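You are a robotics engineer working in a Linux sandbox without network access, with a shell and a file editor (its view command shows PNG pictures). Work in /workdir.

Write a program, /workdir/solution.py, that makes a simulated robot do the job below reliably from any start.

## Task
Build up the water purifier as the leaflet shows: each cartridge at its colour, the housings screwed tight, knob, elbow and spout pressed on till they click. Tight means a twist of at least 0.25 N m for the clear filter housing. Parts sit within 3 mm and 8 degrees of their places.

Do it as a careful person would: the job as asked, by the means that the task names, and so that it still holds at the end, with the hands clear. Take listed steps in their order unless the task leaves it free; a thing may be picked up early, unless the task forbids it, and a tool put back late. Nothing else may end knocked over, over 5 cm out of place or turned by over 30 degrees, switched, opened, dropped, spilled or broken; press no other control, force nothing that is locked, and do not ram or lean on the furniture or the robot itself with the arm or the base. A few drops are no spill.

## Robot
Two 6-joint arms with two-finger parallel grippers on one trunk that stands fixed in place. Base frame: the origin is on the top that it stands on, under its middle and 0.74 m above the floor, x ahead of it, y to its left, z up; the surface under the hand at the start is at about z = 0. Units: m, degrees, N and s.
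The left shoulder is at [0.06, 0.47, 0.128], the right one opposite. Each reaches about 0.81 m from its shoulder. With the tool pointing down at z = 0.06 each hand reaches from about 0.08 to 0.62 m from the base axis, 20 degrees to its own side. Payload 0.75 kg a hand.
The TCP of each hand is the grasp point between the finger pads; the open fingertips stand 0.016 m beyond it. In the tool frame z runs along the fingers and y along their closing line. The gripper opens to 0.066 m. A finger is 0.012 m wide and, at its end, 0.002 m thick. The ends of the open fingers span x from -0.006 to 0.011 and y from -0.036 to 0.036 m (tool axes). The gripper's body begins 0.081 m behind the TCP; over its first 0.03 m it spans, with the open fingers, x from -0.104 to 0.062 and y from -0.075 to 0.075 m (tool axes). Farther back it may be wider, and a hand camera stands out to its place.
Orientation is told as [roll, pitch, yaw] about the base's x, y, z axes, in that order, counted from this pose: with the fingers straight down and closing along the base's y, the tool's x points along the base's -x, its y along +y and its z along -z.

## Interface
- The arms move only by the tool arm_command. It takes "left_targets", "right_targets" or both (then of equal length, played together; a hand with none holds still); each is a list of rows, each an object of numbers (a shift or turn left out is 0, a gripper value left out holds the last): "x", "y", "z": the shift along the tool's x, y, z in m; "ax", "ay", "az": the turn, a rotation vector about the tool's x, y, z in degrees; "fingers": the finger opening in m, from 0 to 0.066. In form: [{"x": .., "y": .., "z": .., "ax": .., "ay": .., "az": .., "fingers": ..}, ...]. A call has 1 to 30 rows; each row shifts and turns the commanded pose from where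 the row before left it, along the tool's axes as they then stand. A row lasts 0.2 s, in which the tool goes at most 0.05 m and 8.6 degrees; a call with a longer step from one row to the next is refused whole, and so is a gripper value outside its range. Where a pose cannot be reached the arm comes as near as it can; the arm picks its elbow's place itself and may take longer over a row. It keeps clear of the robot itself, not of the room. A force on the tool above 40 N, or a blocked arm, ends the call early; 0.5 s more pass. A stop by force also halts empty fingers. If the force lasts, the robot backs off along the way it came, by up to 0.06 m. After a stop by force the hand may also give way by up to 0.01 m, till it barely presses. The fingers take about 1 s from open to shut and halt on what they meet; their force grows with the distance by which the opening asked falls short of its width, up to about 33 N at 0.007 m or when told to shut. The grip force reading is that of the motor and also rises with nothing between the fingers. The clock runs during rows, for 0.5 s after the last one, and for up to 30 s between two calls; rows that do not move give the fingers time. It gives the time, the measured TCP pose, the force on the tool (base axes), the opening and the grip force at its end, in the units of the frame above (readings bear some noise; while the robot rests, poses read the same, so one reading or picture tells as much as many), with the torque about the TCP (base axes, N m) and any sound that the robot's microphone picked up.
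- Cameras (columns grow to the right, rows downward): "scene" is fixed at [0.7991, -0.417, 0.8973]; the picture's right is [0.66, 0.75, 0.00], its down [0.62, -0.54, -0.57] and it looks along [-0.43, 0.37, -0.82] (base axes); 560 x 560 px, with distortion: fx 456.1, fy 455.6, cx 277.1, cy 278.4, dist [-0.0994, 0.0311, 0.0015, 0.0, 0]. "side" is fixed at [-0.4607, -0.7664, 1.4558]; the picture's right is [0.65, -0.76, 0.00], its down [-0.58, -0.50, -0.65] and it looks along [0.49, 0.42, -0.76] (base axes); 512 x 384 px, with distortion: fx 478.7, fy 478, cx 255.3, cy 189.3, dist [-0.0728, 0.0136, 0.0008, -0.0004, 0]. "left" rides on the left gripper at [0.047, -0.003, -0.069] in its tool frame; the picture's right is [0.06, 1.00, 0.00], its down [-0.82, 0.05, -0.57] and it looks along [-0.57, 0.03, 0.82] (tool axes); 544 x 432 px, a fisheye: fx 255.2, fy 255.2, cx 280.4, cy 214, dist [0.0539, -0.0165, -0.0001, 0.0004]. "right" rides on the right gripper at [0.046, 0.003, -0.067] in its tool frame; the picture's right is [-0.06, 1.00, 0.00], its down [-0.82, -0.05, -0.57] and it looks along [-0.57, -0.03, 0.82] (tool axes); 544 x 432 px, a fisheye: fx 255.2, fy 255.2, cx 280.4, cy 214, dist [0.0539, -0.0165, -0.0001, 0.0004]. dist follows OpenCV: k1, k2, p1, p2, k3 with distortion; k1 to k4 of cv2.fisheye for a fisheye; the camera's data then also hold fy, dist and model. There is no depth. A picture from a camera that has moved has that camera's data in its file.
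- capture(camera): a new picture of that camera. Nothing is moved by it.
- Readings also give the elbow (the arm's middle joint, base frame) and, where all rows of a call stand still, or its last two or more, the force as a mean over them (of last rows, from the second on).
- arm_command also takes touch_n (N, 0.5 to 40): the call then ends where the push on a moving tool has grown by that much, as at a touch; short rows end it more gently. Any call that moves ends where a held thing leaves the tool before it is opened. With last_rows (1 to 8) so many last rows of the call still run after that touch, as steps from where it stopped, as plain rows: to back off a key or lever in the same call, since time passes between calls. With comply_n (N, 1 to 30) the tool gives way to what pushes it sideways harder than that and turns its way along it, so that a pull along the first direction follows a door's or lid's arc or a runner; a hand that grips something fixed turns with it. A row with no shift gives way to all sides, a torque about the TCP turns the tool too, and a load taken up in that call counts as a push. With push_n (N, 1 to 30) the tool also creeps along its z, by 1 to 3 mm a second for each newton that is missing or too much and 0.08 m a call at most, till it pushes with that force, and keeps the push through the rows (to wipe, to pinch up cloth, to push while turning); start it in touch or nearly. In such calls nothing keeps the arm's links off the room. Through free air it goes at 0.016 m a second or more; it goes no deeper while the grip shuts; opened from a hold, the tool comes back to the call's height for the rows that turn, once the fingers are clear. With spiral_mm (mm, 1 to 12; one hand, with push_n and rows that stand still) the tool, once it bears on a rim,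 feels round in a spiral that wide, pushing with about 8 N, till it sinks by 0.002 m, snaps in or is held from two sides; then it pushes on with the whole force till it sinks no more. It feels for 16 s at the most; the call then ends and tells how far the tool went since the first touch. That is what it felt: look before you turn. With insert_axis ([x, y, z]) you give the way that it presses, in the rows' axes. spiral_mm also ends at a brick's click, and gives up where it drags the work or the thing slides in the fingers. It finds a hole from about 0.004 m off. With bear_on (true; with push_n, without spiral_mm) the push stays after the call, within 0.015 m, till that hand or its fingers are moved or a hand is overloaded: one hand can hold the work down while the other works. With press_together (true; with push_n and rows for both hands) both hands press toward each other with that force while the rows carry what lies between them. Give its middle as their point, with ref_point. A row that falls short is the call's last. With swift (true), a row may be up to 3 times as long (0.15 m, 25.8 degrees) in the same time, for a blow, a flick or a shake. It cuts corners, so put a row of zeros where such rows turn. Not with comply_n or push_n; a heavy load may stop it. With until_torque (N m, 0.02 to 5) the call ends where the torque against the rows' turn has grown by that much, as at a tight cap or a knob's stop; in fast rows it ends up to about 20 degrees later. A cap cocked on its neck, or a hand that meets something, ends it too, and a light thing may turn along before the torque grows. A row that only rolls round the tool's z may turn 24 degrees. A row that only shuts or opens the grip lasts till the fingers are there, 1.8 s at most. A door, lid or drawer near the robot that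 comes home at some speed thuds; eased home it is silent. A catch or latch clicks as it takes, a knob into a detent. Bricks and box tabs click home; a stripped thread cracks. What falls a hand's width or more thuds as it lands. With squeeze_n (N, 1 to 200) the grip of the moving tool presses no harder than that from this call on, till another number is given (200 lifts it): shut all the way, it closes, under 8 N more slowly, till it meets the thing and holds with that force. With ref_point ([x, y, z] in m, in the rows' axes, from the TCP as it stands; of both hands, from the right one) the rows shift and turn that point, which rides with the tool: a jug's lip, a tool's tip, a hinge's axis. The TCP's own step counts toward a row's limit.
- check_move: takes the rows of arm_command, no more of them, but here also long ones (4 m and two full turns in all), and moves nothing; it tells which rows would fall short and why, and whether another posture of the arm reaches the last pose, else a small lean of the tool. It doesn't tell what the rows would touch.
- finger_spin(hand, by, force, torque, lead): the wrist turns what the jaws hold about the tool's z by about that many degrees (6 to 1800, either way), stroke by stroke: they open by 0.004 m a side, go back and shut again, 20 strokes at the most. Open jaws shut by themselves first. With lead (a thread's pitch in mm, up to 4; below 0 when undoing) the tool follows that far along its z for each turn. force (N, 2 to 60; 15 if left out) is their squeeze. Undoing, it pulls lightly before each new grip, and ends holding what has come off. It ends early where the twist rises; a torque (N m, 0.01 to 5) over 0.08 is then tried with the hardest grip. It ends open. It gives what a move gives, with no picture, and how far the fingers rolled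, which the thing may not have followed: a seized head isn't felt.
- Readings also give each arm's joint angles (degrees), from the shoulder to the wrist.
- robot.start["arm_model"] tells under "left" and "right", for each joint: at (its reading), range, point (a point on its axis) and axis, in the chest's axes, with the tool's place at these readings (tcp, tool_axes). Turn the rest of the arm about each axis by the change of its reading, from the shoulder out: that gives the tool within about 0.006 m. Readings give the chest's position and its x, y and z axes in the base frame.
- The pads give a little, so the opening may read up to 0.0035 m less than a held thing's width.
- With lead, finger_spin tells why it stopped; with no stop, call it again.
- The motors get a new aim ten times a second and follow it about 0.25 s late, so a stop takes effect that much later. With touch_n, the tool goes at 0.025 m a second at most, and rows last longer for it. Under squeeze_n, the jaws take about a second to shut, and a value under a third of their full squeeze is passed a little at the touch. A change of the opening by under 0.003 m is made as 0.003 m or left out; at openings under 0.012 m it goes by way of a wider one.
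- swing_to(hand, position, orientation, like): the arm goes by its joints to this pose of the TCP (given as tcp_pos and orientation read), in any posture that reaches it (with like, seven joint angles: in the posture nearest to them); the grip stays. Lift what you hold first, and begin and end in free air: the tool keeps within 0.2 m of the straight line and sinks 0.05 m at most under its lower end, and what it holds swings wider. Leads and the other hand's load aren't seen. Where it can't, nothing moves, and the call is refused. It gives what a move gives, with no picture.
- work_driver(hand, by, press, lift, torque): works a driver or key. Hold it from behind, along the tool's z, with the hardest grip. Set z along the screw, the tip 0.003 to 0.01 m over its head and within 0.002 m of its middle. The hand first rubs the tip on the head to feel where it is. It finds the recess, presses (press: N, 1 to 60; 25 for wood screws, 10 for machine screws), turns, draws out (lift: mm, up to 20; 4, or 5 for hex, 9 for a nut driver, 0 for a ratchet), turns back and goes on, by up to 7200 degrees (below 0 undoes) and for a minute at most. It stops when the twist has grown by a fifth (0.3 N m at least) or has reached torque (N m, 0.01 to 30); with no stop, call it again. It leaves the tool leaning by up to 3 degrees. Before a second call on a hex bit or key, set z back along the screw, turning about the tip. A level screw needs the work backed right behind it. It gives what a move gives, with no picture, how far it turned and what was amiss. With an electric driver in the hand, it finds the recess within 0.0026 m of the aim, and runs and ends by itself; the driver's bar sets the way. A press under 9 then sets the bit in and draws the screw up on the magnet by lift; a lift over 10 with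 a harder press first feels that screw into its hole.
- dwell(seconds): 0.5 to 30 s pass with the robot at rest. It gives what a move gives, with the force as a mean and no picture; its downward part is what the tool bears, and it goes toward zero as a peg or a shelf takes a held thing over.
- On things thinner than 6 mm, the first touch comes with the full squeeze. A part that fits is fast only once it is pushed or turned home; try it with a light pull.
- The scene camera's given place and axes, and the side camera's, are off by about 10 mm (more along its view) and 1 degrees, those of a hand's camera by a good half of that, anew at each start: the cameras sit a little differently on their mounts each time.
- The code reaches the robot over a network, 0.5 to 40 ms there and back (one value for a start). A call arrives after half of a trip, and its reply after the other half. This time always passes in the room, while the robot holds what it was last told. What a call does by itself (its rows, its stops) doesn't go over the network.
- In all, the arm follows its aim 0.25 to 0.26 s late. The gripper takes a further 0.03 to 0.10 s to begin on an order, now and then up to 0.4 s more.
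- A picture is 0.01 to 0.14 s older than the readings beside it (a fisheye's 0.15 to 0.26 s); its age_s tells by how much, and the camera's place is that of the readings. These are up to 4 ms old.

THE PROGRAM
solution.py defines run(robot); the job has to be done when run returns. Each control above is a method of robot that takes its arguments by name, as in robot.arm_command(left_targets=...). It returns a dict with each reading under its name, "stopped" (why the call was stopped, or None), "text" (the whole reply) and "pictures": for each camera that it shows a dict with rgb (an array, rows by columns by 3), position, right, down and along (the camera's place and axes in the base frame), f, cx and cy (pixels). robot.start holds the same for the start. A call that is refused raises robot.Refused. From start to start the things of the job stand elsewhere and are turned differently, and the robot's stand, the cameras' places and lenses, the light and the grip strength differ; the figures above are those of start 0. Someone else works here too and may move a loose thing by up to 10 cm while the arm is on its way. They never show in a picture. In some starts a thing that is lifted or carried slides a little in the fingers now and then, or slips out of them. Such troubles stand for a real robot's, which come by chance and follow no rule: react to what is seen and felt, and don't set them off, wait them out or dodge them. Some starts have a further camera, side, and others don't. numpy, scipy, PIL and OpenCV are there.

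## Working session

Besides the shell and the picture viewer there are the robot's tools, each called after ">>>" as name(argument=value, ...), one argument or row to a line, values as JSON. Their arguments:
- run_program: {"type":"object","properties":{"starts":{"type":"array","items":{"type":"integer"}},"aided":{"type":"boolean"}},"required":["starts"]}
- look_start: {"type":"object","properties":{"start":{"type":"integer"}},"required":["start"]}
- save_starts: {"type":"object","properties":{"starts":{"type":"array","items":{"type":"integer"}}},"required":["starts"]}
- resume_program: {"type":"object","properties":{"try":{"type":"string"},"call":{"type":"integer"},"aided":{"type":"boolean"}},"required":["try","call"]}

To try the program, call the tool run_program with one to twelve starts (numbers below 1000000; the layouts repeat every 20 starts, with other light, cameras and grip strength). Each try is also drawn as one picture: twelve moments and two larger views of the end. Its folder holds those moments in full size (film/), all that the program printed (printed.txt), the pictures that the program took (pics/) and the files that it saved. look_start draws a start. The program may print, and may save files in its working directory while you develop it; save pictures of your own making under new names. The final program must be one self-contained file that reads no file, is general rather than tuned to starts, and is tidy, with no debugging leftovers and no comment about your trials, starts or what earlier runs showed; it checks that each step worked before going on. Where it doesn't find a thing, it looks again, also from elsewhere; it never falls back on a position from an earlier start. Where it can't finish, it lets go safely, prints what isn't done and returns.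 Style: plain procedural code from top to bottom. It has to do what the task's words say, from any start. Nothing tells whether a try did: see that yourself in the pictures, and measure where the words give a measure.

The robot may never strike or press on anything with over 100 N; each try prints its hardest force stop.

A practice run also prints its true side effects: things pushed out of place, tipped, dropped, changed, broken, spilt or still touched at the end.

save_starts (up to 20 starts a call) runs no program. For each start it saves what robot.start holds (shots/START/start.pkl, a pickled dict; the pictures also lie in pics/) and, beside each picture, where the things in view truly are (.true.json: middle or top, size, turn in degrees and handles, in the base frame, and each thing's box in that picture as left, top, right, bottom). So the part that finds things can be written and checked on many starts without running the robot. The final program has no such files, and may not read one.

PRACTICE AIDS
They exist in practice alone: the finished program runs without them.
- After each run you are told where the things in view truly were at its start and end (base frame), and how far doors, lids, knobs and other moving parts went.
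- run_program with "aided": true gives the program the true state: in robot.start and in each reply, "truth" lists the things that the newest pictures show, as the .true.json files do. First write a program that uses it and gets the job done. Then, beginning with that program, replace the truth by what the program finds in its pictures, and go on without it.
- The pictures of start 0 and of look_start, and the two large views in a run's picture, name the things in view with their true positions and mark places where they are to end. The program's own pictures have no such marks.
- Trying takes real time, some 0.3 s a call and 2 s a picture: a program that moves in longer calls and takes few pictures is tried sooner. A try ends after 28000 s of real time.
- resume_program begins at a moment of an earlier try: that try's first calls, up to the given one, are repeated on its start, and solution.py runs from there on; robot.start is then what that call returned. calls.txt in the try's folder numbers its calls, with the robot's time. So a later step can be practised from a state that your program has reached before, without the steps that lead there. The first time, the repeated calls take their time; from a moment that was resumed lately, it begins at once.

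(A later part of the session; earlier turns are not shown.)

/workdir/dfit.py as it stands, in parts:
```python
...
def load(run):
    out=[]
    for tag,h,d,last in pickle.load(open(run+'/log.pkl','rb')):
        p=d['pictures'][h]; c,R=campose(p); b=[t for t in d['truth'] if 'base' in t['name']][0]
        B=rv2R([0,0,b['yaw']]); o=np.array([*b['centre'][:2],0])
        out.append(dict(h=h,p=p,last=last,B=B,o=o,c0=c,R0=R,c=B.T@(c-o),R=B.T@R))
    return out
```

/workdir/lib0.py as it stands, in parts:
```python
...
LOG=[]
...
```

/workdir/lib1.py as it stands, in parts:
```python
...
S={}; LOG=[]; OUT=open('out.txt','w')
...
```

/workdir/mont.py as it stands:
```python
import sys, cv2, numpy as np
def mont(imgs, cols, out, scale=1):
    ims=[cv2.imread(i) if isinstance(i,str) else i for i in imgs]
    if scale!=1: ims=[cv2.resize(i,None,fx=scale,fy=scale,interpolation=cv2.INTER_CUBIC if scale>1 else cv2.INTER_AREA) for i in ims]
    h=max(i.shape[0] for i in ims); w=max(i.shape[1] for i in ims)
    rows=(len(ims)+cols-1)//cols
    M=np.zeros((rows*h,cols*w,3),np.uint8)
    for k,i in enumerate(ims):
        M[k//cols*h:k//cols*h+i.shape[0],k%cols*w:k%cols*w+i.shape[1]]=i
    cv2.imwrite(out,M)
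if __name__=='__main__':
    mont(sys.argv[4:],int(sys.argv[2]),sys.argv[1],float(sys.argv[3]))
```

```bash
cd /workdir && python3 mont.py v/all_scene_a.png 4 0.8 $(for i in 0 1 2 3 4 5 6 7 8 9 10 11; do ls shots/$i/pics/*scene.png; done) && cat shots/3/pics/*scene.true.json | head -c 2500; ls shots/3/pics runs/004_start10 runs/004_start10/pics
```

```text
{"time_s": 0.0, "things": [{"name": "purifier base", "centre": [0.359, -0.014, 0.029], "size": [0.27, 0.132, 0.058], "yaw": 43.0, "tilt": 0, "foot_top_z": [0.0, 0.058], "box": [229, 248, 364, 311]}, {"name": "red sealing ring", "centre": [0.31, 0.373, 0.013], "size": [0.056, 0.056, 0.004], "yaw": -90.0, "tilt": 0, "foot_top_z": [0.011, 0.016], "box": [392, 203, 414, 217]}, {"name": "white filter cartridge", "centre": [0.446, 0.319, 0.047], "size": [0.038, 0.038, 0.085], "yaw": 173.0, "tilt": 0, "foot_top_z": [0.004, 0.089], "box": [422, 211, 448, 251]}, {"name": "blue cartridge stopper", "centre": [0.528, 0.237, 0.013], "size": [0.032, 0.032, 0.018], "yaw": -92.0, "tilt": 0, "foot_top_z": [0.004, 0.022], "box": [429, 268, 445, 280]}, {"name": "red sealing ring", "centre": [0.31, 0.285, 0.013], "size": [0.056, 0.056, 0.004], "yaw": -90.0, "tilt": 0, "foot_top_z": [0.011, 0.016], "box": [368, 214, 391, 229]}, {"name": "black filter cartridge", "centre": [0.499, 0.174, 0.047], "size": [0.038, 0.038, 0.085], "yaw": -107.0, "tilt": 0, "foot_top_z": [0.004, 0.089], "box": [398, 246, 424, 289]}, {"name": "blue cartridge stopper", "centre": [0.448, 0.398, 0.013], "size": [0.032, 0.032, 0.018], "yaw": 116.0, "tilt": 0, "foot_top_z": [0.004, 0.022], "box": [446, 226, 460, 237]}, {"name": "red sealing ring", "centre": [0.31, 0.197, 0.013], "size": [0.056, 0.056, 0.004], "yaw": -90.0, "tilt": 0, "foot_top_z": [0.011, 0.016], "box":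 [342, 226, 366, 242]}, {"name": "orange filter cartridge", "centre": [0.511, 0.367, 0.047], "size": [0.038, 0.038, 0.085], "yaw": 28.0, "tilt": 0, "foot_top_z": [0.004, 0.089], "box": [456, 218, 484, 258]}, {"name": "blue cartridge stopper", "centre": [0.395, 0.197, 0.013], "size": [0.032, 0.032, 0.018], "yaw": -90.0, "tilt": 0, "foot_top_z": [0.004, 0.022], "box": [372, 244, 387, 256]}, {"name": "clear filter housing", "centre": [0.48, -0.237, 0.061], "size": [0.056, 0.056, 0.114], "yaw": -90.0, "tilt": 0, "foot_top_z": [0.004, 0.118], "box": [224, 315, 259, 381]}, {"name": "clear filter housing", "centre": [0.48, -0.325, 0.061], "size": [0.056, 0.056, 0.114], "yaw": -90.0, "tilt": 0, "foot_top_z": [0.004, 0.118], "box": [176, 338, 217, 408]}, {"name": "clear filter housing", "centre": [0.49, -0.399, 0.032], "size": [0.056, 0.056, 0.114], "yaw": 139.0, "tilt": 90, "foot_top_z": [-0.004, 0.068], "box": [120, 389, 199, 431]}, {"name": "blue inlet elbow", "centre": [0.373, -0.35, 0.022], "size": [0.018, 0.042, 0.036], "yaw": -90.0, "tilt": 0,runs/004_start10:
calls.txt
film
film.png
log.pkl
pics
printed.txt
solution.py

runs/004_start10/pics:
000_left.json
000_left.png
000_right.json
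000_right.png
000_scene.json
000_scene.png
000_side.json
000_side.png
004_left.json
004_left.png
008_left.json
008_left.png
012_left.json
012_left.png
017_left.json
017_left.png
021_left.json
021_left.png
026_left.json
026_left.png
031_left.json
031_left.png
035_left.json
035_left.png
040_left.json
040_left.png
045_left.json
045_left.png
049_right.json
049_right.png
054_right.json
054_right.png
059_right.json
059_right.png
062_right.json
062_right.png

shots/3/pics:
000_left.json
000_left.png
000_left.true.json
000_right.json
000_right.png
000_right.true.json
000_scene.json
000_scene.png
000_scene.true.json
000_side.json
000_side.png
000_side.true.json
```

View /workdir/v/all_scene_a.png

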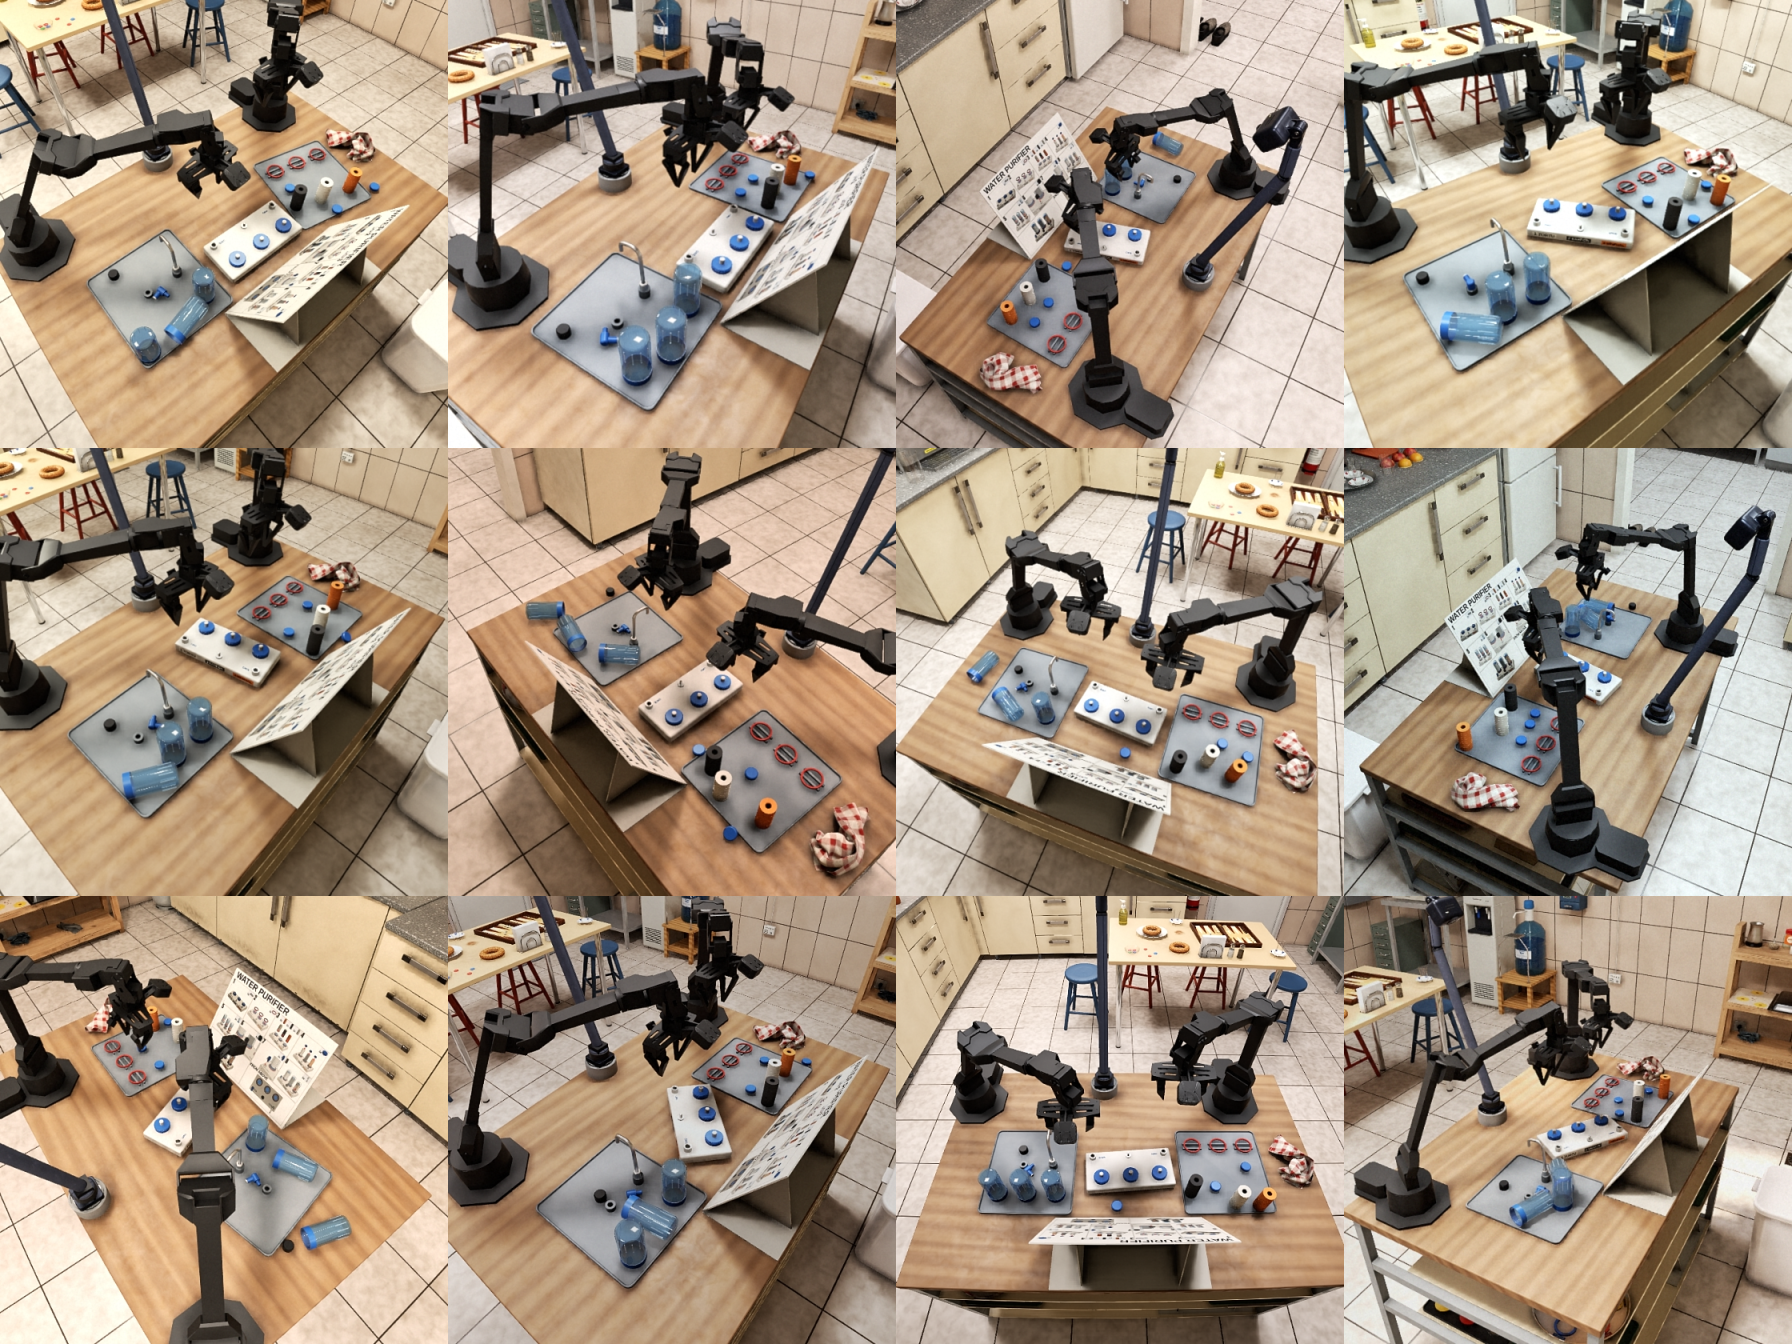

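```bash
cd /workdir && python3 mont.py v/close.png 4 0.85 runs/004_start10/pics/0{04,08,12,17,21,26,31,35}_left.png runs/004_start10/pics/0{49,54,59,62}_right.png; python3 - <<'E'
import json,glob,numpy as np
for s in range(20):
    T={}
    for f in glob.glob(f'shots/{s}/pics/*.true.json'):
        for t in json.load(open(f))['things']: T[(t['name'],tuple(t['centre']))]=t
    o=f'{s}:'
    for t in T.values():
        n=t['name']
        k={'purifier':'B','clear':'H','blue inlet':'E'}
        for a,b in k.items():
            if n.startswith(a): o+=f" {b}({t['centre'][0]*1000:.0f},{t['centre'][1]*1000:.0f},y{t['yaw']:.0f},t{t['tilt']})"
        if 'knob' in n: o+=f" K({t['centre'][0]*1000:.0f},{t['centre'][1]*1000:.0f})"
        if 'spout' in n: o+=f" S({t['centre'][0]*1000:.0f},{t['centre'][1]*1000:.0f},y{t['yaw']:.0f})"
    print(o)
E
```

```text
0: B(442,27,y-91,t0) H(480,-187,y-90,t0) H(512,-266,y-75,t90) H(511,-383,y-70,t0) E(412,-279,y-77,t90) K(281,-342) S(359,-205,y-90)
1: B(415,-71,y-91,t0) H(426,-283,y-89,t0) H(457,-389,y-89,t0) H(428,-459,y-89,t0) E(342,-429,y38,t90) K(257,-474) S(305,-302,y-89)
2: B(324,24,y-163,t0) H(430,-187,y-90,t0) H(430,-275,y-90,t0) H(353,-482,y-8,t90) E(360,-266,y-82,t90) K(246,-346) S(309,-205,y-90)
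3: B(359,-14,y43,t0) H(480,-237,y-90,t0) H(480,-325,y-90,t0) H(490,-399,y139,t90) E(373,-350,y-90,t0) K(289,-427) S(359,-255,y-90)
4: B(344,2,y11,t0) H(474,-234,y-90,t0) H(473,-322,y-90,t0) H(491,-399,y149,t90) E(380,-287,y39,t90) K(301,-372) S(353,-252,y-90)
5: B(381,-48,y2,t0) H(448,-286,y-44,t90) H(510,-448,y78,t90) H(522,-583,y143,t90) E(377,-371,y1,t90) K(303,-546) S(359,-305,y-90)
6: B(339,31,y-95,t0) H(430,-187,y-90,t0) H(444,-313,y-119,t90) H(334,-482,y-8,t90) E(368,-315,y-35,t90) K(298,-365) S(309,-205,y-90)
7: B(305,-70,y170,t0) H(430,-287,y-90,t0) H(400,-370,y-26,t90) H(399,-451,y-177,t90) E(323,-400,y-90,t0) K(295,-549) S(309,-305,y-90)
8: B(362,81,y23,t0) H(460,-121,y-78,t0) H(491,-251,y117,t90) H(428,-432,y161,t90) E(374,-212,y169,t90) K(335,-398) S(346,-164,y-78)
9: B(383,-12,y-44,t0) H(480,-237,y-90,t0) H(484,-326,y-172,t90) H(503,-404,y85,t0) E(414,-299,y-41,t90) K(348,-346) S(359,-255,y-90)
10: B(353,85,y-86,t0) H(430,-137,y-90,t0) H(430,-225,y-90,t0) H(430,-313,y-90,t0) E(354,-222,y49,t90) K(278,-260) S(309,-155,y-90)
11: B(334,31,y58,t0) H(380,-197,y-139,t89) H(430,-275,y-90,t0) H(379,-348,y161,t90) E(356,-267,y-89,t90) K(247,-292) S(309,-205,y-90)
12: B(327,57,y160,t0) H(430,-187,y-90,t0) H(435,-263,y-160,t90) H(416,-377,y163,t90) E(351,-288,y172,t90) K(247,-315) S(309,-205,y-90)
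13: B(380,-48,y-20,t0) H(455,-241,y19,t90) H(480,-325,y-90,t0) H(389,-524,y-31,t90) E(373,-350,y-90,t0) K(298,-386) S(359,-255,y-90)
14: B(404,72,y-88,t0) H(480,-137,y-90,t0) H(457,-213,y-172,t90) H(480,-313,y-90,t0) E(386,-294,y157,t90) K(170,-384) S(359,-155,y-90)
15: B(320,5,y-165,t0) H(397,-236,y-29,t90) H(430,-325,y-90,t0) H(430,-413,y-90,t0) E(346,-303,y-149,t90) K(295,-403) S(309,-255,y-90)
16: B(332,-89,y157,t0) H(405,-276,y-85,t0) H(413,-363,y-85,t0) H(406,-463,y-16,t90) E(340,-404,y109,t90) K(235,-441) S(286,-304,y-85)
17: B(301,52,y21,t0) H(408,-176,y171,t90) H(430,-275,y-90,t0) H(433,-369,y-26,t90) E(353,-326,y-140,t90) K(298,-338) S(309,-205,y-90)
18: B(337,69,y5,t0) H(416,-166,y-6,t90) H(415,-274,y8,t90) H(417,-364,y-3,t90) E(337,-263,y97,t90) K(277,-386) S(309,-205,y-90)
19: B(321,-88,y169,t0) H(386,-293,y-124,t89) H(430,-375,y-90,t0) H(414,-450,y-161,t90) E(328,-420,y4,t90) K(230,-462) S(309,-305,y-90)
```

View /workdir/v/close.png

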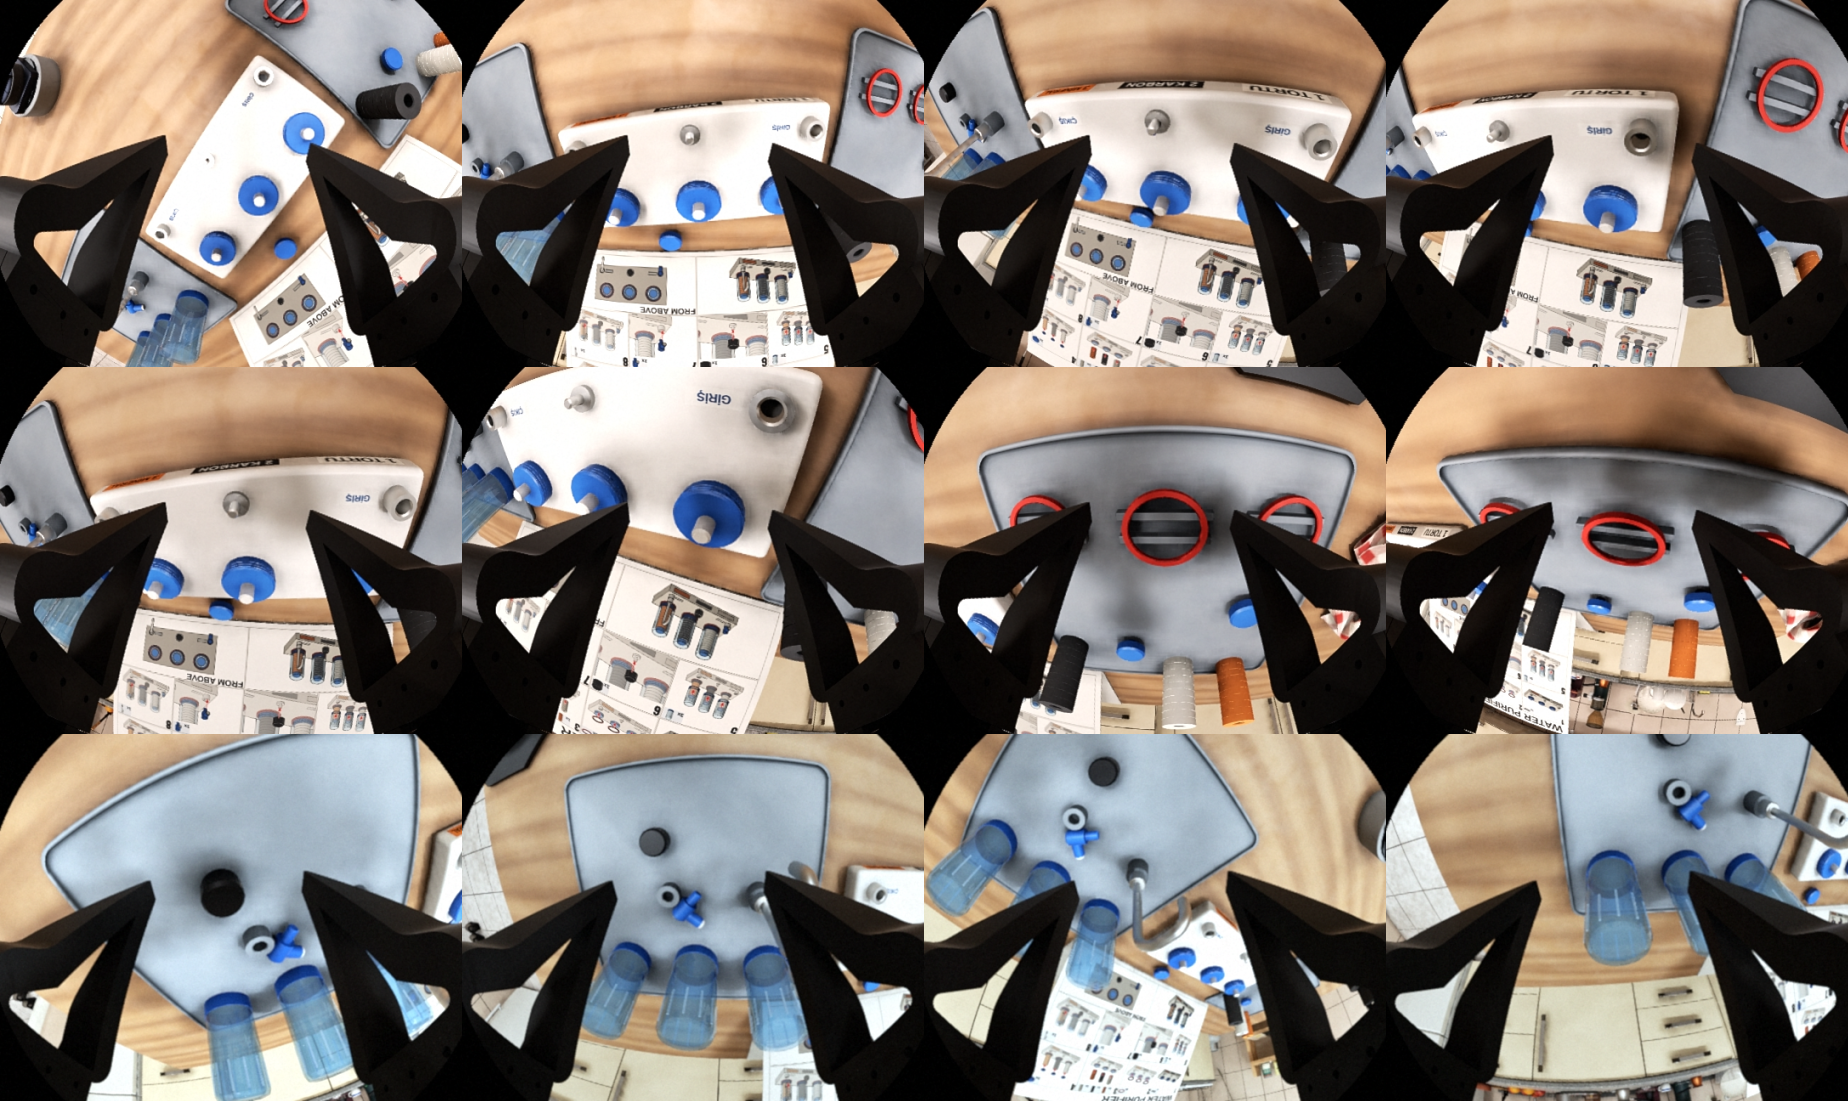

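```bash
cd /workdir && cat > lib2.py <<'E'
import numpy as np, cv2, pickle, time
from scipy.spatial.transform import Rotation as Rot
np.set_printoptions(suppress=True,linewidth=170)
R0=np.diag([-1.,1.,-1.]); Z=np.array([0,0,1.]); HANDS=('left','right')
def rv2R(v): return Rot.from_rotvec(v,degrees=True).as_matrix()
def R2rv(R): return Rot.from_matrix(R).as_rotvec(degrees=True)
def rpy2R(o): return Rot.from_euler('xyz',o,degrees=True).as_matrix()@R0
def R2rpy(R): return Rot.from_matrix(R@R0).as_euler('xyz',degrees=True)
def Rz(a): return rv2R([0,0,a])
SH={'left':np.array([.06,.47,.128]),'right':np.array([.06,-.47,.128])}
BAND=np.array([0.27,0.7,0.42,0.25,0.38,0.3])
def fk(h,q):
    R1=rv2R([0,0,q[0]]); R2=R1@rv2R([0,q[1],0]); e=SH[h]+R2@[.06,0,.3]
    R3=R2@rv2R([0,q[2],0]); w=e+R3@[0,0,.3]; R6=R3@rv2R([0,0,q[3]])@rv2R([0,q[4],0])@rv2R([0,0,q[5]])
    return w+R6@[0,0,.2],R6
def ik(h,p,R):
    w=p-0.2*R[:,2]-SH[h]; az=np.arctan2(w[1],w[0]); r=np.hypot(w[0],w[1]); d=np.hypot(r,w[2])
    a,b=np.hypot(.06,.3),.3
    assert d<a+b,('reach',h,p,d)
    q2=np.arctan2(r,w[2])-np.arccos((a*a+d*d-b*b)/(2*a*d)); e=np.pi-np.arccos((a*a+b*b-d*d)/(2*a*b))
    F=Rot.from_euler('ZY',[az,q2+e]).as_matrix()
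    q4,q5,q6=Rot.from_matrix(F.T@R).as_euler('ZYZ',degrees=True)
    if abs(q4)>110: q4,q5,q6=(q4%360)-180,-q5,(q6%360)-180
    return np.array([np.degrees(az),np.degrees(q2)-11.31,np.degrees(e)+11.31,q4,q5,q6])
def azim(h,p): return np.degrees(np.arctan2(*(np.array(p)-SH[h])[1::-1]))
def down(h,p,roll=0.,tilt=0.): return Rz(azim(h,p))@rv2R([0,-tilt,0])@Rz(roll)@R0
def ori(yaw,tilt=0.,roll=0.): return Rz(yaw)@rv2R([0,-tilt,0])@Rz(roll)@R0
S={}; LOG=[]; OUT=open('out.txt','w'); AIM={}
OFF={3:{'left':np.array([-0.44,-0.02,-0.12,1.54,-0.43,0.02]),'right':np.array([0.86,0.23,0.32,-0.93,-2.71,0.42])},
 15:{'left':np.array([3.21,-0.26,-0.1,-7.38,1.82,1.7]),'right':np.array([-0.19,0.09,0.25,-0.58,0.56,-1.32])}}
def say(*a): print(*a,file=OUT,flush=True)
def init(robot,s):
    S['r']=robot; S['last']=robot.start; S['off']=OFF[s]
    for h in HANDS: AIM[h]=qtrue(h)
def rpose(h):
    d=S['last']; return np.array(d[h+'_tcp_pos']),rpy2R(d[h+'_orientation'])
def qtrue(h): return ik(h,*rpose(h))+S['off'][h]
def pose(h): return fk(h,qtrue(h))
def rows_along(h,qs):
    rows=[]; P=[fk(h,q-S['off'][h]) for q in qs]
    for (p0,Ra),(p1,Rb) in zip(P,P[1:]):
        rows.append(dict(zip(('x','y','z','ax','ay','az'),map(float,np.r_[Ra.T@(p1-p0),R2rv(Ra.T@Rb)]))))
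    return rows
def play(paths,**kw):
    rows={h:rows_along(h,[AIM[h]]+list(q)) for h,q in paths.items()}
    n=len(next(iter(rows.values())))
    for i in range(0,n,30):
        d=S['r'].arm_command(**{h+'_targets':r[i:i+30] for h,r in rows.items()},**kw); S['last']=d
        if d['stopped']: break
    for h,q in paths.items(): AIM[h]=qtrue(h) if d['stopped'] or 'push_n' in kw else q[-1]
    return d
def cmd(h,rows,**kw):
    d=S['r'].arm_command(**{h+'_targets':rows},**kw); S['last']=d
    if d['stopped'] or 'push_n' in kw: AIM[h]=qtrue(h)
    return d
def show(h,tag,*names):
    d=S['last'];q,Q=pose(h)
    extra={k:v for k,v in d.items() if not any(k.endswith(e) for e in ('_tcp_pos','_orientation','_contact_force','_wrist_torque','_finger_gap','_finger_force','angles','_elbow','z of','mean force')) and k not in('text','truth','pictures','time_s','chest position','chest axes') and v}
    say(h[0],tag,(q*1000).round(1),'F',d[h+'_contact_force'],'T',d[h+'_wrist_torque'],'g',d[h+'_finger_gap'],d[h+'_finger_force'],'t',d['time_s'],extra or '',*[tr(n) for n in names])
def T(name,k=0): return [t for t in S['last']['truth'] if name in t['name']][k]
def C(name,k=0): return np.array(T(name,k)['centre'])
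def tr(n):
    t=T(*n) if isinstance(n,tuple) else T(n); return f"| {n} {np.round(np.array(t['centre'])*1000)} y{t['yaw']} t{t['tilt']} {t['foot_top_z']}"
def lead(h,g):
    e=g-qtrue(h); return g+np.sign(e)*0.6*BAND*(np.abs(e)>.1)
def swings(goals):
    G={h:lead(h,ik(h,np.array(p,float),R)) for h,(p,R) in goals.items()}; n=1
    while True:
        P={h:np.linspace(AIM[h],g,n+1) for h,g in G.items()}
        if all(np.linalg.norm([r['x'],r['y'],r['z']])<.04 and np.linalg.norm([r['ax'],r['ay'],r['az']])<8.3 for h in P for r in rows_along(h,P[h])): break
        n+=1
    return play({h:q[1:] for h,q in P.items()})
def swing(h,p,R): return swings({h:(p,R)})
def track(h,poses):
    qs=[ik(h,p,R) for p,R in poses]; out=[]; prev=qtrue(h); lag=np.clip(AIM[h]-prev,-.6*BAND,.6*BAND)
    for q in qs:
        lag=np.where(np.abs(q-prev)>.03,np.sign(q-prev)*.6*BAND,lag*.5); out.append(q+lag); prev=q
    return out
def lines(goals,step=.02,**kw):
    n=1; A={}
    for h,(p,R) in goals.items():
        p0,Ra=pose(h); R=Ra if R is None else R; rv=R2rv(Ra.T@R); A[h]=(p0,Ra,np.array(p,float),rv)
        n=max(n,int(max(np.linalg.norm(p-p0)/step,np.linalg.norm(rv)/6))+1)
    return play({h:track(h,[(p0+(p-p0)*t,Ra@rv2R(rv*t)) for t in np.linspace(0,1,n+1)[1:]]) for h,(p0,Ra,p,rv) in A.items()},**kw)
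def line(h,p,R=None,step=.02,**kw): return lines({h:(p,R)},step,**kw)
def settle(h,p,R,tol=.0007,n=5):
    g=ik(h,np.array(p,float),R); E=[]
    for it in range(n+1):
        m=qtrue(h); e=fk(h,m)[0]-p; E.append(round(float(np.linalg.norm(e*[1,1,.5]))*1000,1))
        if E[-1]<tol*1000 or it==n: break
        err=g-m; sg=np.sign(err); lag=np.clip(AIM[h]-m,-1.3*BAND,1.3*BAND)
        push=np.maximum(.6*BAND+np.abs(err),sg*lag+np.maximum(.7*np.abs(err),.04))
        play({h:[np.where(np.abs(err)>[.04,.04,.04,.12,.12,.3],m+sg*push,m+np.clip(lag,-.4*BAND,.4*BAND))]})
    say('  settle',E)
def sync(h,p=None,R=None):
    q=qtrue(h) if p is None else ik(h,np.array(p,float),R); a,b=fk(h,q-S['off'][h])
    S['last']=S['r'].swing_to(hand=h,position=list(map(float,a)),orientation=list(map(float,R2rpy(b))),like=list(S['last'][h+'_joint angles'])); AIM[h]=q
def grip(h,g,**kw): return cmd(h,[{'fingers':g}],**kw)
def grips(g,**kw):
    S['last']=S['r'].arm_command(left_targets=[{'fingers':g}],right_targets=[{'fingers':g}],**kw)
def cap(c,tag=''):
    d=S['r'].capture(camera=c); LOG.append((tag,c,d,{k:v for k,v in S['last'].items() if k!='pictures'})); return d
def save(): pickle.dump(LOG,open('log.pkl','wb'))
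def lookat(t,dist,R):
    return np.array(t)-R@np.array([-.57,0,.82])*dist-R@np.array([.047,0,-.068])
def onbase(x,y,z):
    b=T('base'); return rv2R([0,0,b['yaw']])@[x,y,z]+np.r_[b['centre'][:2],0]
E
cat lib2.py > solution.py; cat >> solution.py <<'E'
def shove(side,goal,tilt=15,yaws=None):
    b=T('base'); o=np.r_[b['centre'][:2],0]; y0=b['yaw']; dy=(goal[2]-y0+180)%360-180
    G={}
    for h in HANDS:
        p=onbase(side[h]*.088,.028,.0475); mid=Rz(y0+dy/2)@[side[h]*.088,.028,0]+(o+[*goal[:2],0])/2
        G[h]=(p,ori(azim(h,mid)-dy/2+(yaws or {}).get(h,0),tilt))
    swings({h:(p+[0,0,.09],R) for h,(p,R) in G.items()})
    for h in HANDS: show(h,'above')
    lines({h:(p+[0,0,.025],R) for h,(p,R) in G.items()})
    lines(G,.01)
    for h in HANDS: settle(h,*G[h],tol=.0015); show(h,'at')
    grips(0.)
    for h in HANDS: show(h,'shut','base')
    n=int(max(abs(dy)/3,np.linalg.norm(goal[:2]-o[:2])/.008))+1
    P={h:pose(h) for h in HANDS}
    def at(h,t): return Rz(dy*t)@(P[h][0]-o)+o+t*(np.r_[goal[:2],0]-o),Rz(dy*t)@P[h][1]
    ts=np.linspace(0,1,n+1)[1:]
    for i in range(0,n,6):
        d=play({h:[ik(h,*at(h,t)) for t in ts[i:i+6]] for h in HANDS})
        for h in HANDS: show(h,f'moved {(1000*(pose(h)[0]-at(h,ts[i:i+6][-1])[0])).round()}','base')
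    cap('scene')
    grips(.066)
    lines({h:(pose(h)[0]+[0,0,.09],None) for h in HANDS})
    show('left','up','base')
def run(robot):
    init(robot,3)
    for h in HANDS: sync(h); show(h,'sync')
    sync('left',[.25,.15,.2],down('left',[.25,.15,.2])); show('left','sync'); say(S['last']['text'][:600])
    shove({'left':1,'right':-1},np.array([.23,-.01,0]))
    save()
E
```

```text
(no output)
```

>>> run_program(
  starts=[3],
  aided=true,
)

```text
start 3: the program ran to its end; ended at 23 s after 20 calls; force stops 0; side effects: none; picture: runs/009_start3/film.png
truly, at the start (base frame, m): purifier base middle [0.359, -0.014, 0.029], turned 43.0 degrees; red sealing ring middle [0.31, 0.373, 0.013], turned -90.0 degrees; white filter cartridge middle [0.446, 0.319, 0.047], turned 173.0 degrees; blue cartridge stopper middle [0.528, 0.237, 0.013], turned -92.0 degrees; red sealing ring middle [0.31, 0.285, 0.013], turned -90.0 degrees; black filter cartridge middle [0.499, 0.174, 0.047], turned -107.0 degrees; blue cartridge stopper middle [0.448, 0.398, 0.013], turned 116.0 degrees; red sealing ring middle [0.31, 0.197, 0.013], turned -90.0 degrees; orange filter cartridge middle [0.511, 0.367, 0.047], turned 28.0 degrees; blue cartridge stopper middle [0.395, 0.197, 0.013], turned -90.0 degrees; clear filter housing middle [0.48, -0.237, 0.061], turned -90.0 degrees; clear filter housing middle [0.48, -0.325, 0.061], turned -90.0 degrees; clear filter housing middle [0.49, -0.399, 0.032], turned 139.0 degrees; blue inlet elbow middle [0.373, -0.35, 0.022], turned -90.0 degrees; black flow knob middle [0.289, -0.427, 0.014], turned 29.0 degrees; swan neck spout middle [0.359, -0.255, 0.076], turned -90.0 degrees
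truly, at the end (base frame, m): purifier base middle [0.284, -0.005, 0.029], turned 15.0 degrees; red sealing ring middle [0.31, 0.373, 0.013], turned -90.0 degrees; white filter cartridge middle [0.446, 0.319, 0.047], turned 173.0 degrees; blue cartridge stopper middle [0.528, 0.237, 0.013], turned -92.0 degrees; red sealing ring middle [0.31, 0.285, 0.013], turned -90.0 degrees; black filter cartridge middle [0.499, 0.174, 0.047], turned -107.0 degrees; blue cartridge stopper middle [0.448, 0.398, 0.013], turned 116.0 degrees; red sealing ring middle [0.31, 0.197, 0.013], turned -90.0 degrees; orange filter cartridge middle [0.511, 0.367, 0.047], turned 28.0 degrees; blue cartridge stopper middle [0.395, 0.197, 0.013], turned -90.0 degrees; clear filter housing middle [0.48, -0.237, 0.061], turned -90.0 degrees; clear filter housing middle [0.48, -0.325, 0.061], turned -90.0 degrees; clear filter housing middle [0.49, -0.399, 0.032], turned 139.0 degrees; blue inlet elbow middle [0.373, -0.35, 0.022], turned -90.0 degrees; black flow knob middle [0.289, -0.427, 0.014], turned 29.0 degrees; swan neck spout middle [0.359, -0.255, 0.076], turned -90.0 degrees
```

```bash
cd /workdir && cat $(ls -d runs/*|tail -1)/out.txt
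```

```text
l sync [328.7 134.2 264.7] F [0.4, -1.6, 4.3] T [0.01, 0.02, 0.0] g 0.066 0.0 t 0.8 
r sync [ 329.4 -124.3  257.5] F [0.3, 1.0, 5.1] T [0.05, -0.1, -0.03] g 0.066 0.1 t 1.5 
l sync [252.2 149.7 191. ] F [7.3, -11.7, 3.8] T [0.3, 0.05, 0.0] g 0.066 0.0 t 2.9 
time_s: 2.9
left_tcp_pos: [0.2491, 0.1501, 0.1904]
left_orientation: [-1.5, 2.3, -58.3]
left_contact_force: [7.3, -11.7, 3.8]
left_wrist_torque: [0.3, 0.05, 0.0]
left_finger_gap: 0.066
left_finger_force: 0.0
left_joint angles: [58.6, 4.2, 0.0, 92.1, 1.5, 86.0, 0.1]
left_elbow: [0.1021, 0.4011, 0.4229]
right_tcp_pos: [0.3262, -0.1337, 0.2605]
right_orientation: [-1.1, 0.9, 0.2]
right_contact_force: [0.9, -0.9, 3.4]
right_wrist_torque: [0.04, -0.1, 0.01]
right_finger_gap: 0.066
right_finger_force: 0.1
right_joint angles: [51.6, 16.0, 0.0, 62.4, 0.0, 103.0, 51.4]
right_elbow: [0.1469, -0.3599, 0.
l above [403.   69.8 126.1] F [-8.7, 9.7, -1.2] T [0.21, 0.25, 0.05] g 0.066 0.0 t 6.1 
r above [275.3 -54.3 129.5] F [5.9, 10.7, 1.7] T [-0.26, 0.08, 0.04] g 0.066 0.2 t 6.1 
  settle [3.0, 2.6, 2.6, 2.0, 1.9, 1.8]
l at [402.7  65.7  48.9] F [-2.6, 2.1, 22.3] T [-0.06, 0.73, -0.43] g 0.0655 0.1 t 11.8 
  settle [2.6, 2.1, 1.3]
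r at [274.4 -54.1  47.4] F [-6.4, -10.8, 13.2] T [-0.18, 0.37, 0.21] g 0.066 0.1 t 13.3 
l shut [405.1  68.3  48.7] F [-11.3, 13.7, 18.1] T [-0.8, 0.05, -0.16] g 0.0453 32.9 t 14.9  | base [359. -14.  29.] y43.0 t0 [0.0, 0.058]
r shut [277.9 -53.3  47.5] F [-3.2, -6.0, 12.7] T [-0.01, -0.18, -0.05] g 0.0454 32.7 t 14.9  | base [359. -14.  29.] y43.0 t0 [0.0, 0.058]
l moved [20. 14. -0.] [399.5  68.6  48.7] F [8.6, -2.8, 9.8] T [0.52, -0.28, 0.54] g 0.0452 32.8 t 16.7  | base [348. -12.  29.] y38.0 t0 [0.0, 0.058]
r moved [ 40. -15.   1.] [264.5 -44.4  48.9] F [14.8, 0.3, 9.2] T [-0.3, 0.38, 0.43] g 0.0458 32.6 t 16.7  | base [348. -12.  29.] y38.0 t0 [0.0, 0.058]
l moved [34. 23.  0.] [383.5  59.8  48.9] F [11.2, 2.9, 10.3] T [0.02, 0.55, 0.09] g 0.0456 32.7 t 18.4  | base [317.  -9.  29.] y27.0 t0 [0.0, 0.058]
r moved [ 50. -19.   1.] [227.8 -23.   49. ] F [11.3, -17.9, 12.6] T [0.72, 0.99, 0.31] g 0.0454 32.5 t 18.4  | base [317.  -9.  29.] y27.0 t0 [0.0, 0.058]
l moved [46. 30.  1.] [365.7  48.4  49.2] F [7.5, 9.6, 7.3] T [-0.26, 0.15, -0.06] g 0.0458 33.5 t 20.0  | base [287.  -6.  29.] y15.0 t0 [0.0, 0.058]
r moved [ 53. -18.   2.] [196.7  -1.9  49.5] F [9.6, -24.0, 10.8] T [0.89, 0.74, 0.35] g 0.0456 33.3 t 20.0  | base [287.  -6.  29.] y15.0 t0 [0.0, 0.058]
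l up [354.5  43.2 120.4] F [1.5, -0.6, -6.6] T [-0.25, -0.05, 0.04] g 0.0657 0.0 t 22.6  | base [284.  -5.  29.] y15.0 t0 [0.0, 0.058]
```

```bash
cd /workdir && cat >> lib2.py <<'E'
KLOG=[]
def jac(h,q):
    p,R=fk(h,q); J=np.zeros((6,6))
    for j in range(6):
        a,b=fk(h,q+np.eye(6)[j]*.01); J[:,j]=np.r_[a-p,np.radians(R2rv(b@R.T))]/np.radians(.01)
    return J
def klog(h):
    d=S['last']; q=qtrue(h); KLOG.append(np.r_[AIM[h]-q,jac(h,q-S['off'][h]).T@np.r_[d[h+'_contact_force'],d[h+'_wrist_torque']]])
def jmove(G):
    n=1
    while True:
        P={h:np.linspace(AIM[h],g,n+1) for h,g in G.items()}
        if all(np.linalg.norm([r['x'],r['y'],r['z']])<.012 and np.linalg.norm([r['ax'],r['ay'],r['az']])<4 for h in P for r in rows_along(h,P[h])): break
        n+=1
    return play({h:q[1:] for h,q in P.items()})
def shove(side,goal,tilt=15,yaws=None):
    b=T('base'); o=np.r_[b['centre'][:2],0]; y0=b['yaw']; dy=(goal[2]-y0+180)%360-180
    G={}
    for h in HANDS:
        p=onbase(side[h]*.088,.028,.049); mid=Rz(y0+dy/2)@[side[h]*.088,.028,0]+(o+[*goal[:2],0])/2
        G[h]=(p,ori(azim(h,mid)-dy/2+(yaws or {}).get(h,0),tilt))
    swings({h:(p+[0,0,.09],R) for h,(p,R) in G.items()})
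    lines({h:(p+[0,0,.025],R) for h,(p,R) in G.items()})
    lines(G,.01)
    for h in HANDS: settle(h,*G[h],tol=.002,n=2)
    grips(0.)
    P={h:pose(h) for h in HANDS}
    for i in range(20):
        N={h:pose(h) for h in HANDS}
        a,b=P['left'][0]-P['right'][0],N['left'][0]-N['right'][0]; turned=np.degrees(np.arctan2(np.cross(a,b)[2],a[:2]@b[:2]))
        c=(N['left'][0]+N['right'][0])/2+Rz(turned)@(o-(P['left'][0]+P['right'][0])/2); c[2]=0
        dc=np.r_[goal[:2],0]-c; da=dy-turned; say('est',(c*1000).round(),round(y0+turned,1),tr('base'),[(AIM[h]-qtrue(h)).round(1) for h in HANDS])
        far=np.linalg.norm(dc)+np.radians(abs(da))*.09
        if far<.006: break
        s=min(1,.045/far); Gq={}
        for h in HANDS:
            p=Rz(da*s)@(N[h][0]-c)+c+dc*s; p[2]=P[h][0][2]
            Gq[h]=ik(h,p,Rz(turned+da*s)@P[h][1])+AIM[h]-qtrue(h)
        jmove(Gq)
        for h in HANDS: klog(h)
    jmove({h:qtrue(h) for h in HANDS})
    grips(.066)
    lines({h:(pose(h)[0]+[0,0,.09],None) for h in HANDS})
    show('left','up','base')
def park(h):
    p=SH[h]*[1,1,0]+[.25,0,.25]; swing(h,p,down(h,p))
E
cat lib2.py > solution.py; cat >> solution.py <<'E'
def pick(h,p,R,g=0.,open=.066,up=.07,**kw):
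    swing(h,p+[0,0,up],R); grip(h,open); line(h,p+[0,0,.012],R); line(h,p,R,.006); settle(h,p,R,.001,3); grip(h,g,**kw)
def held(h,name,k=0):
    p,R=pose(h); return R.T@(C(name,k)-p)
def run(robot):
    init(robot,3)
    for h in HANDS: sync(h)
    shove({'left':1,'right':-1},np.array([.23,-.01,0]))
    K=np.array(KLOG); say('K',[round(-float(K[:,6+j]@np.radians(K[:,j])/np.sum(np.radians(K[:,j])**2)),1) for j in range(6)]); say(K.round(2))
    park('right'); h='left'
    for k,(g,sq) in enumerate(((.052,200),(.048,200),(.054,200))):
        c=C('ring',k); R=ori(0); p=np.r_[c[:2],.0245]
        pick(h,p,R,g); show(h,'ring shut',('ring',k)); cap(h,'ringshut')
        line(h,p+[0,0,.07]); show(h,'lift',('ring',k)); v=held(h,'ring',k); say('held',v*1000); cap(h,'ringheld')
        b=onbase(.088*(k-1),.028,.0325); R=down(h,b); 
        swing(h,b+[0,0,.05]-R@v,R); line(h,b+[0,0,.017]-R@v,R); settle(h,b+[0,0,.017]-R@v,R); show(h,'over',('ring',k)); say('boss',b*1000); cap(h,'ringover')
        line(h,b+[0,0,.003]-R@v,R,.004); show(h,'down',('ring',k)); grip(h,.066); line(h,b+[0,0,.08]); show(h,'left it',('ring',k))
    save()
E
```

```text
(no output)
```

>>> run_program(
  starts=[3],
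  aided=true,
)

```text
start 3: the program crashed; ended at 107 s after 100 calls; force stops 2, the hardest at 40 N; side effects: purifier tray left is still touched; picture: runs/010_start3/film.png
truly, at the start (base frame, m): purifier base middle [0.359, -0.014, 0.029], turned 43.0 degrees; red sealing ring middle [0.31, 0.373, 0.013], turned -90.0 degrees; white filter cartridge middle [0.446, 0.319, 0.047], turned 173.0 degrees; blue cartridge stopper middle [0.528, 0.237, 0.013], turned -92.0 degrees; red sealing ring middle [0.31, 0.285, 0.013], turned -90.0 degrees; black filter cartridge middle [0.499, 0.174, 0.047], turned -107.0 degrees; blue cartridge stopper middle [0.448, 0.398, 0.013], turned 116.0 degrees; red sealing ring middle [0.31, 0.197, 0.013], turned -90.0 degrees; orange filter cartridge middle [0.511, 0.367, 0.047], turned 28.0 degrees; blue cartridge stopper middle [0.395, 0.197, 0.013], turned -90.0 degrees; clear filter housing middle [0.48, -0.237, 0.061], turned -90.0 degrees; clear filter housing middle [0.48, -0.325, 0.061], turned -90.0 degrees; clear filter housing middle [0.49, -0.399, 0.032], turned 139.0 degrees; blue inlet elbow middle [0.373, -0.35, 0.022], turned -90.0 degrees; black flow knob middle [0.289, -0.427, 0.014], turned 29.0 degrees; swan neck spout middle [0.359, -0.255, 0.076], turned -90.0 degrees
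truly, at the end (base frame, m): purifier base middle [0.228, -0.014, 0.029], turned -2.0 degrees; red sealing ring middle [0.486, 0.109, 0.06], turned -146.0 degrees; white filter cartridge middle [0.605, -0.065, 0.028], turned 122.0 degrees; blue cartridge stopper middle [0.524, -0.129, 0.023], turned -155.0 degrees; red sealing ring middle [0.413, 0.066, 0.065], turned -142.0 degrees; black filter cartridge middle [0.584, -0.15, 0.018], turned 168.0 degrees; blue cartridge stopper middle [0.645, 0.245, 0.009], turned -67.0 degrees; red sealing ring middle [0.335, 0.011, 0.07], turned -146.0 degrees; orange filter cartridge middle [0.675, 0.19, 0.019], turned 124.0 degrees; blue cartridge stopper middle [0.493, -0.137, 0.027], turned 104.0 degrees; clear filter housing middle [0.479, -0.244, 0.061], turned -90.0 degrees; clear filter housing middle [0.479, -0.332, 0.061], turned -90.0 degrees; clear filter housing middle [0.489, -0.405, 0.032], turned 139.0 degrees; blue inlet elbow middle [0.373, -0.357, 0.022], turned -90.0 degrees; black flow knob middle [0.289, -0.434, 0.014], turned 30.0 degrees; swan neck spout middle [0.358, -0.262, 0.076], turned -90.0 degrees
Traceback (most recent call last):
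  File "solution.py", line 170, in run
    line(h,b+[0,0,.003]-R@v,R,.004); show(h,'down',('ring',k)); grip(h,.066); line(h,b+[0,0,.08]); show(h,'left it',('ring',k))
                                                                              ~~~~^^^^^^^^^^^^^^^
  File "solution.py", line 85, in line
    def line(h,p,R=None,step=.02,**kw): return lines({h:(p,R)},step,**kw)
                                               ~~~~~^^^^^^^^^^^^^^^^^^^^^
  File "solution.py", line 84, in lines
    return play({h:track(h,[(p0+(p-p0)*t,Ra@rv2R(rv*t)) for t in np.linspace(0,1,n+1)[1:]]) for h,(p0,Ra,p,rv) in A.items()},**kw)
  File "solution.py", line 48, in play
    d=S['r'].arm_command(**{h+'_targets':r[i:i+30] for h,r in rows.items()},**kw); S['last']=d
Refused: row 1 steps farther than a row can; nothing moved
```

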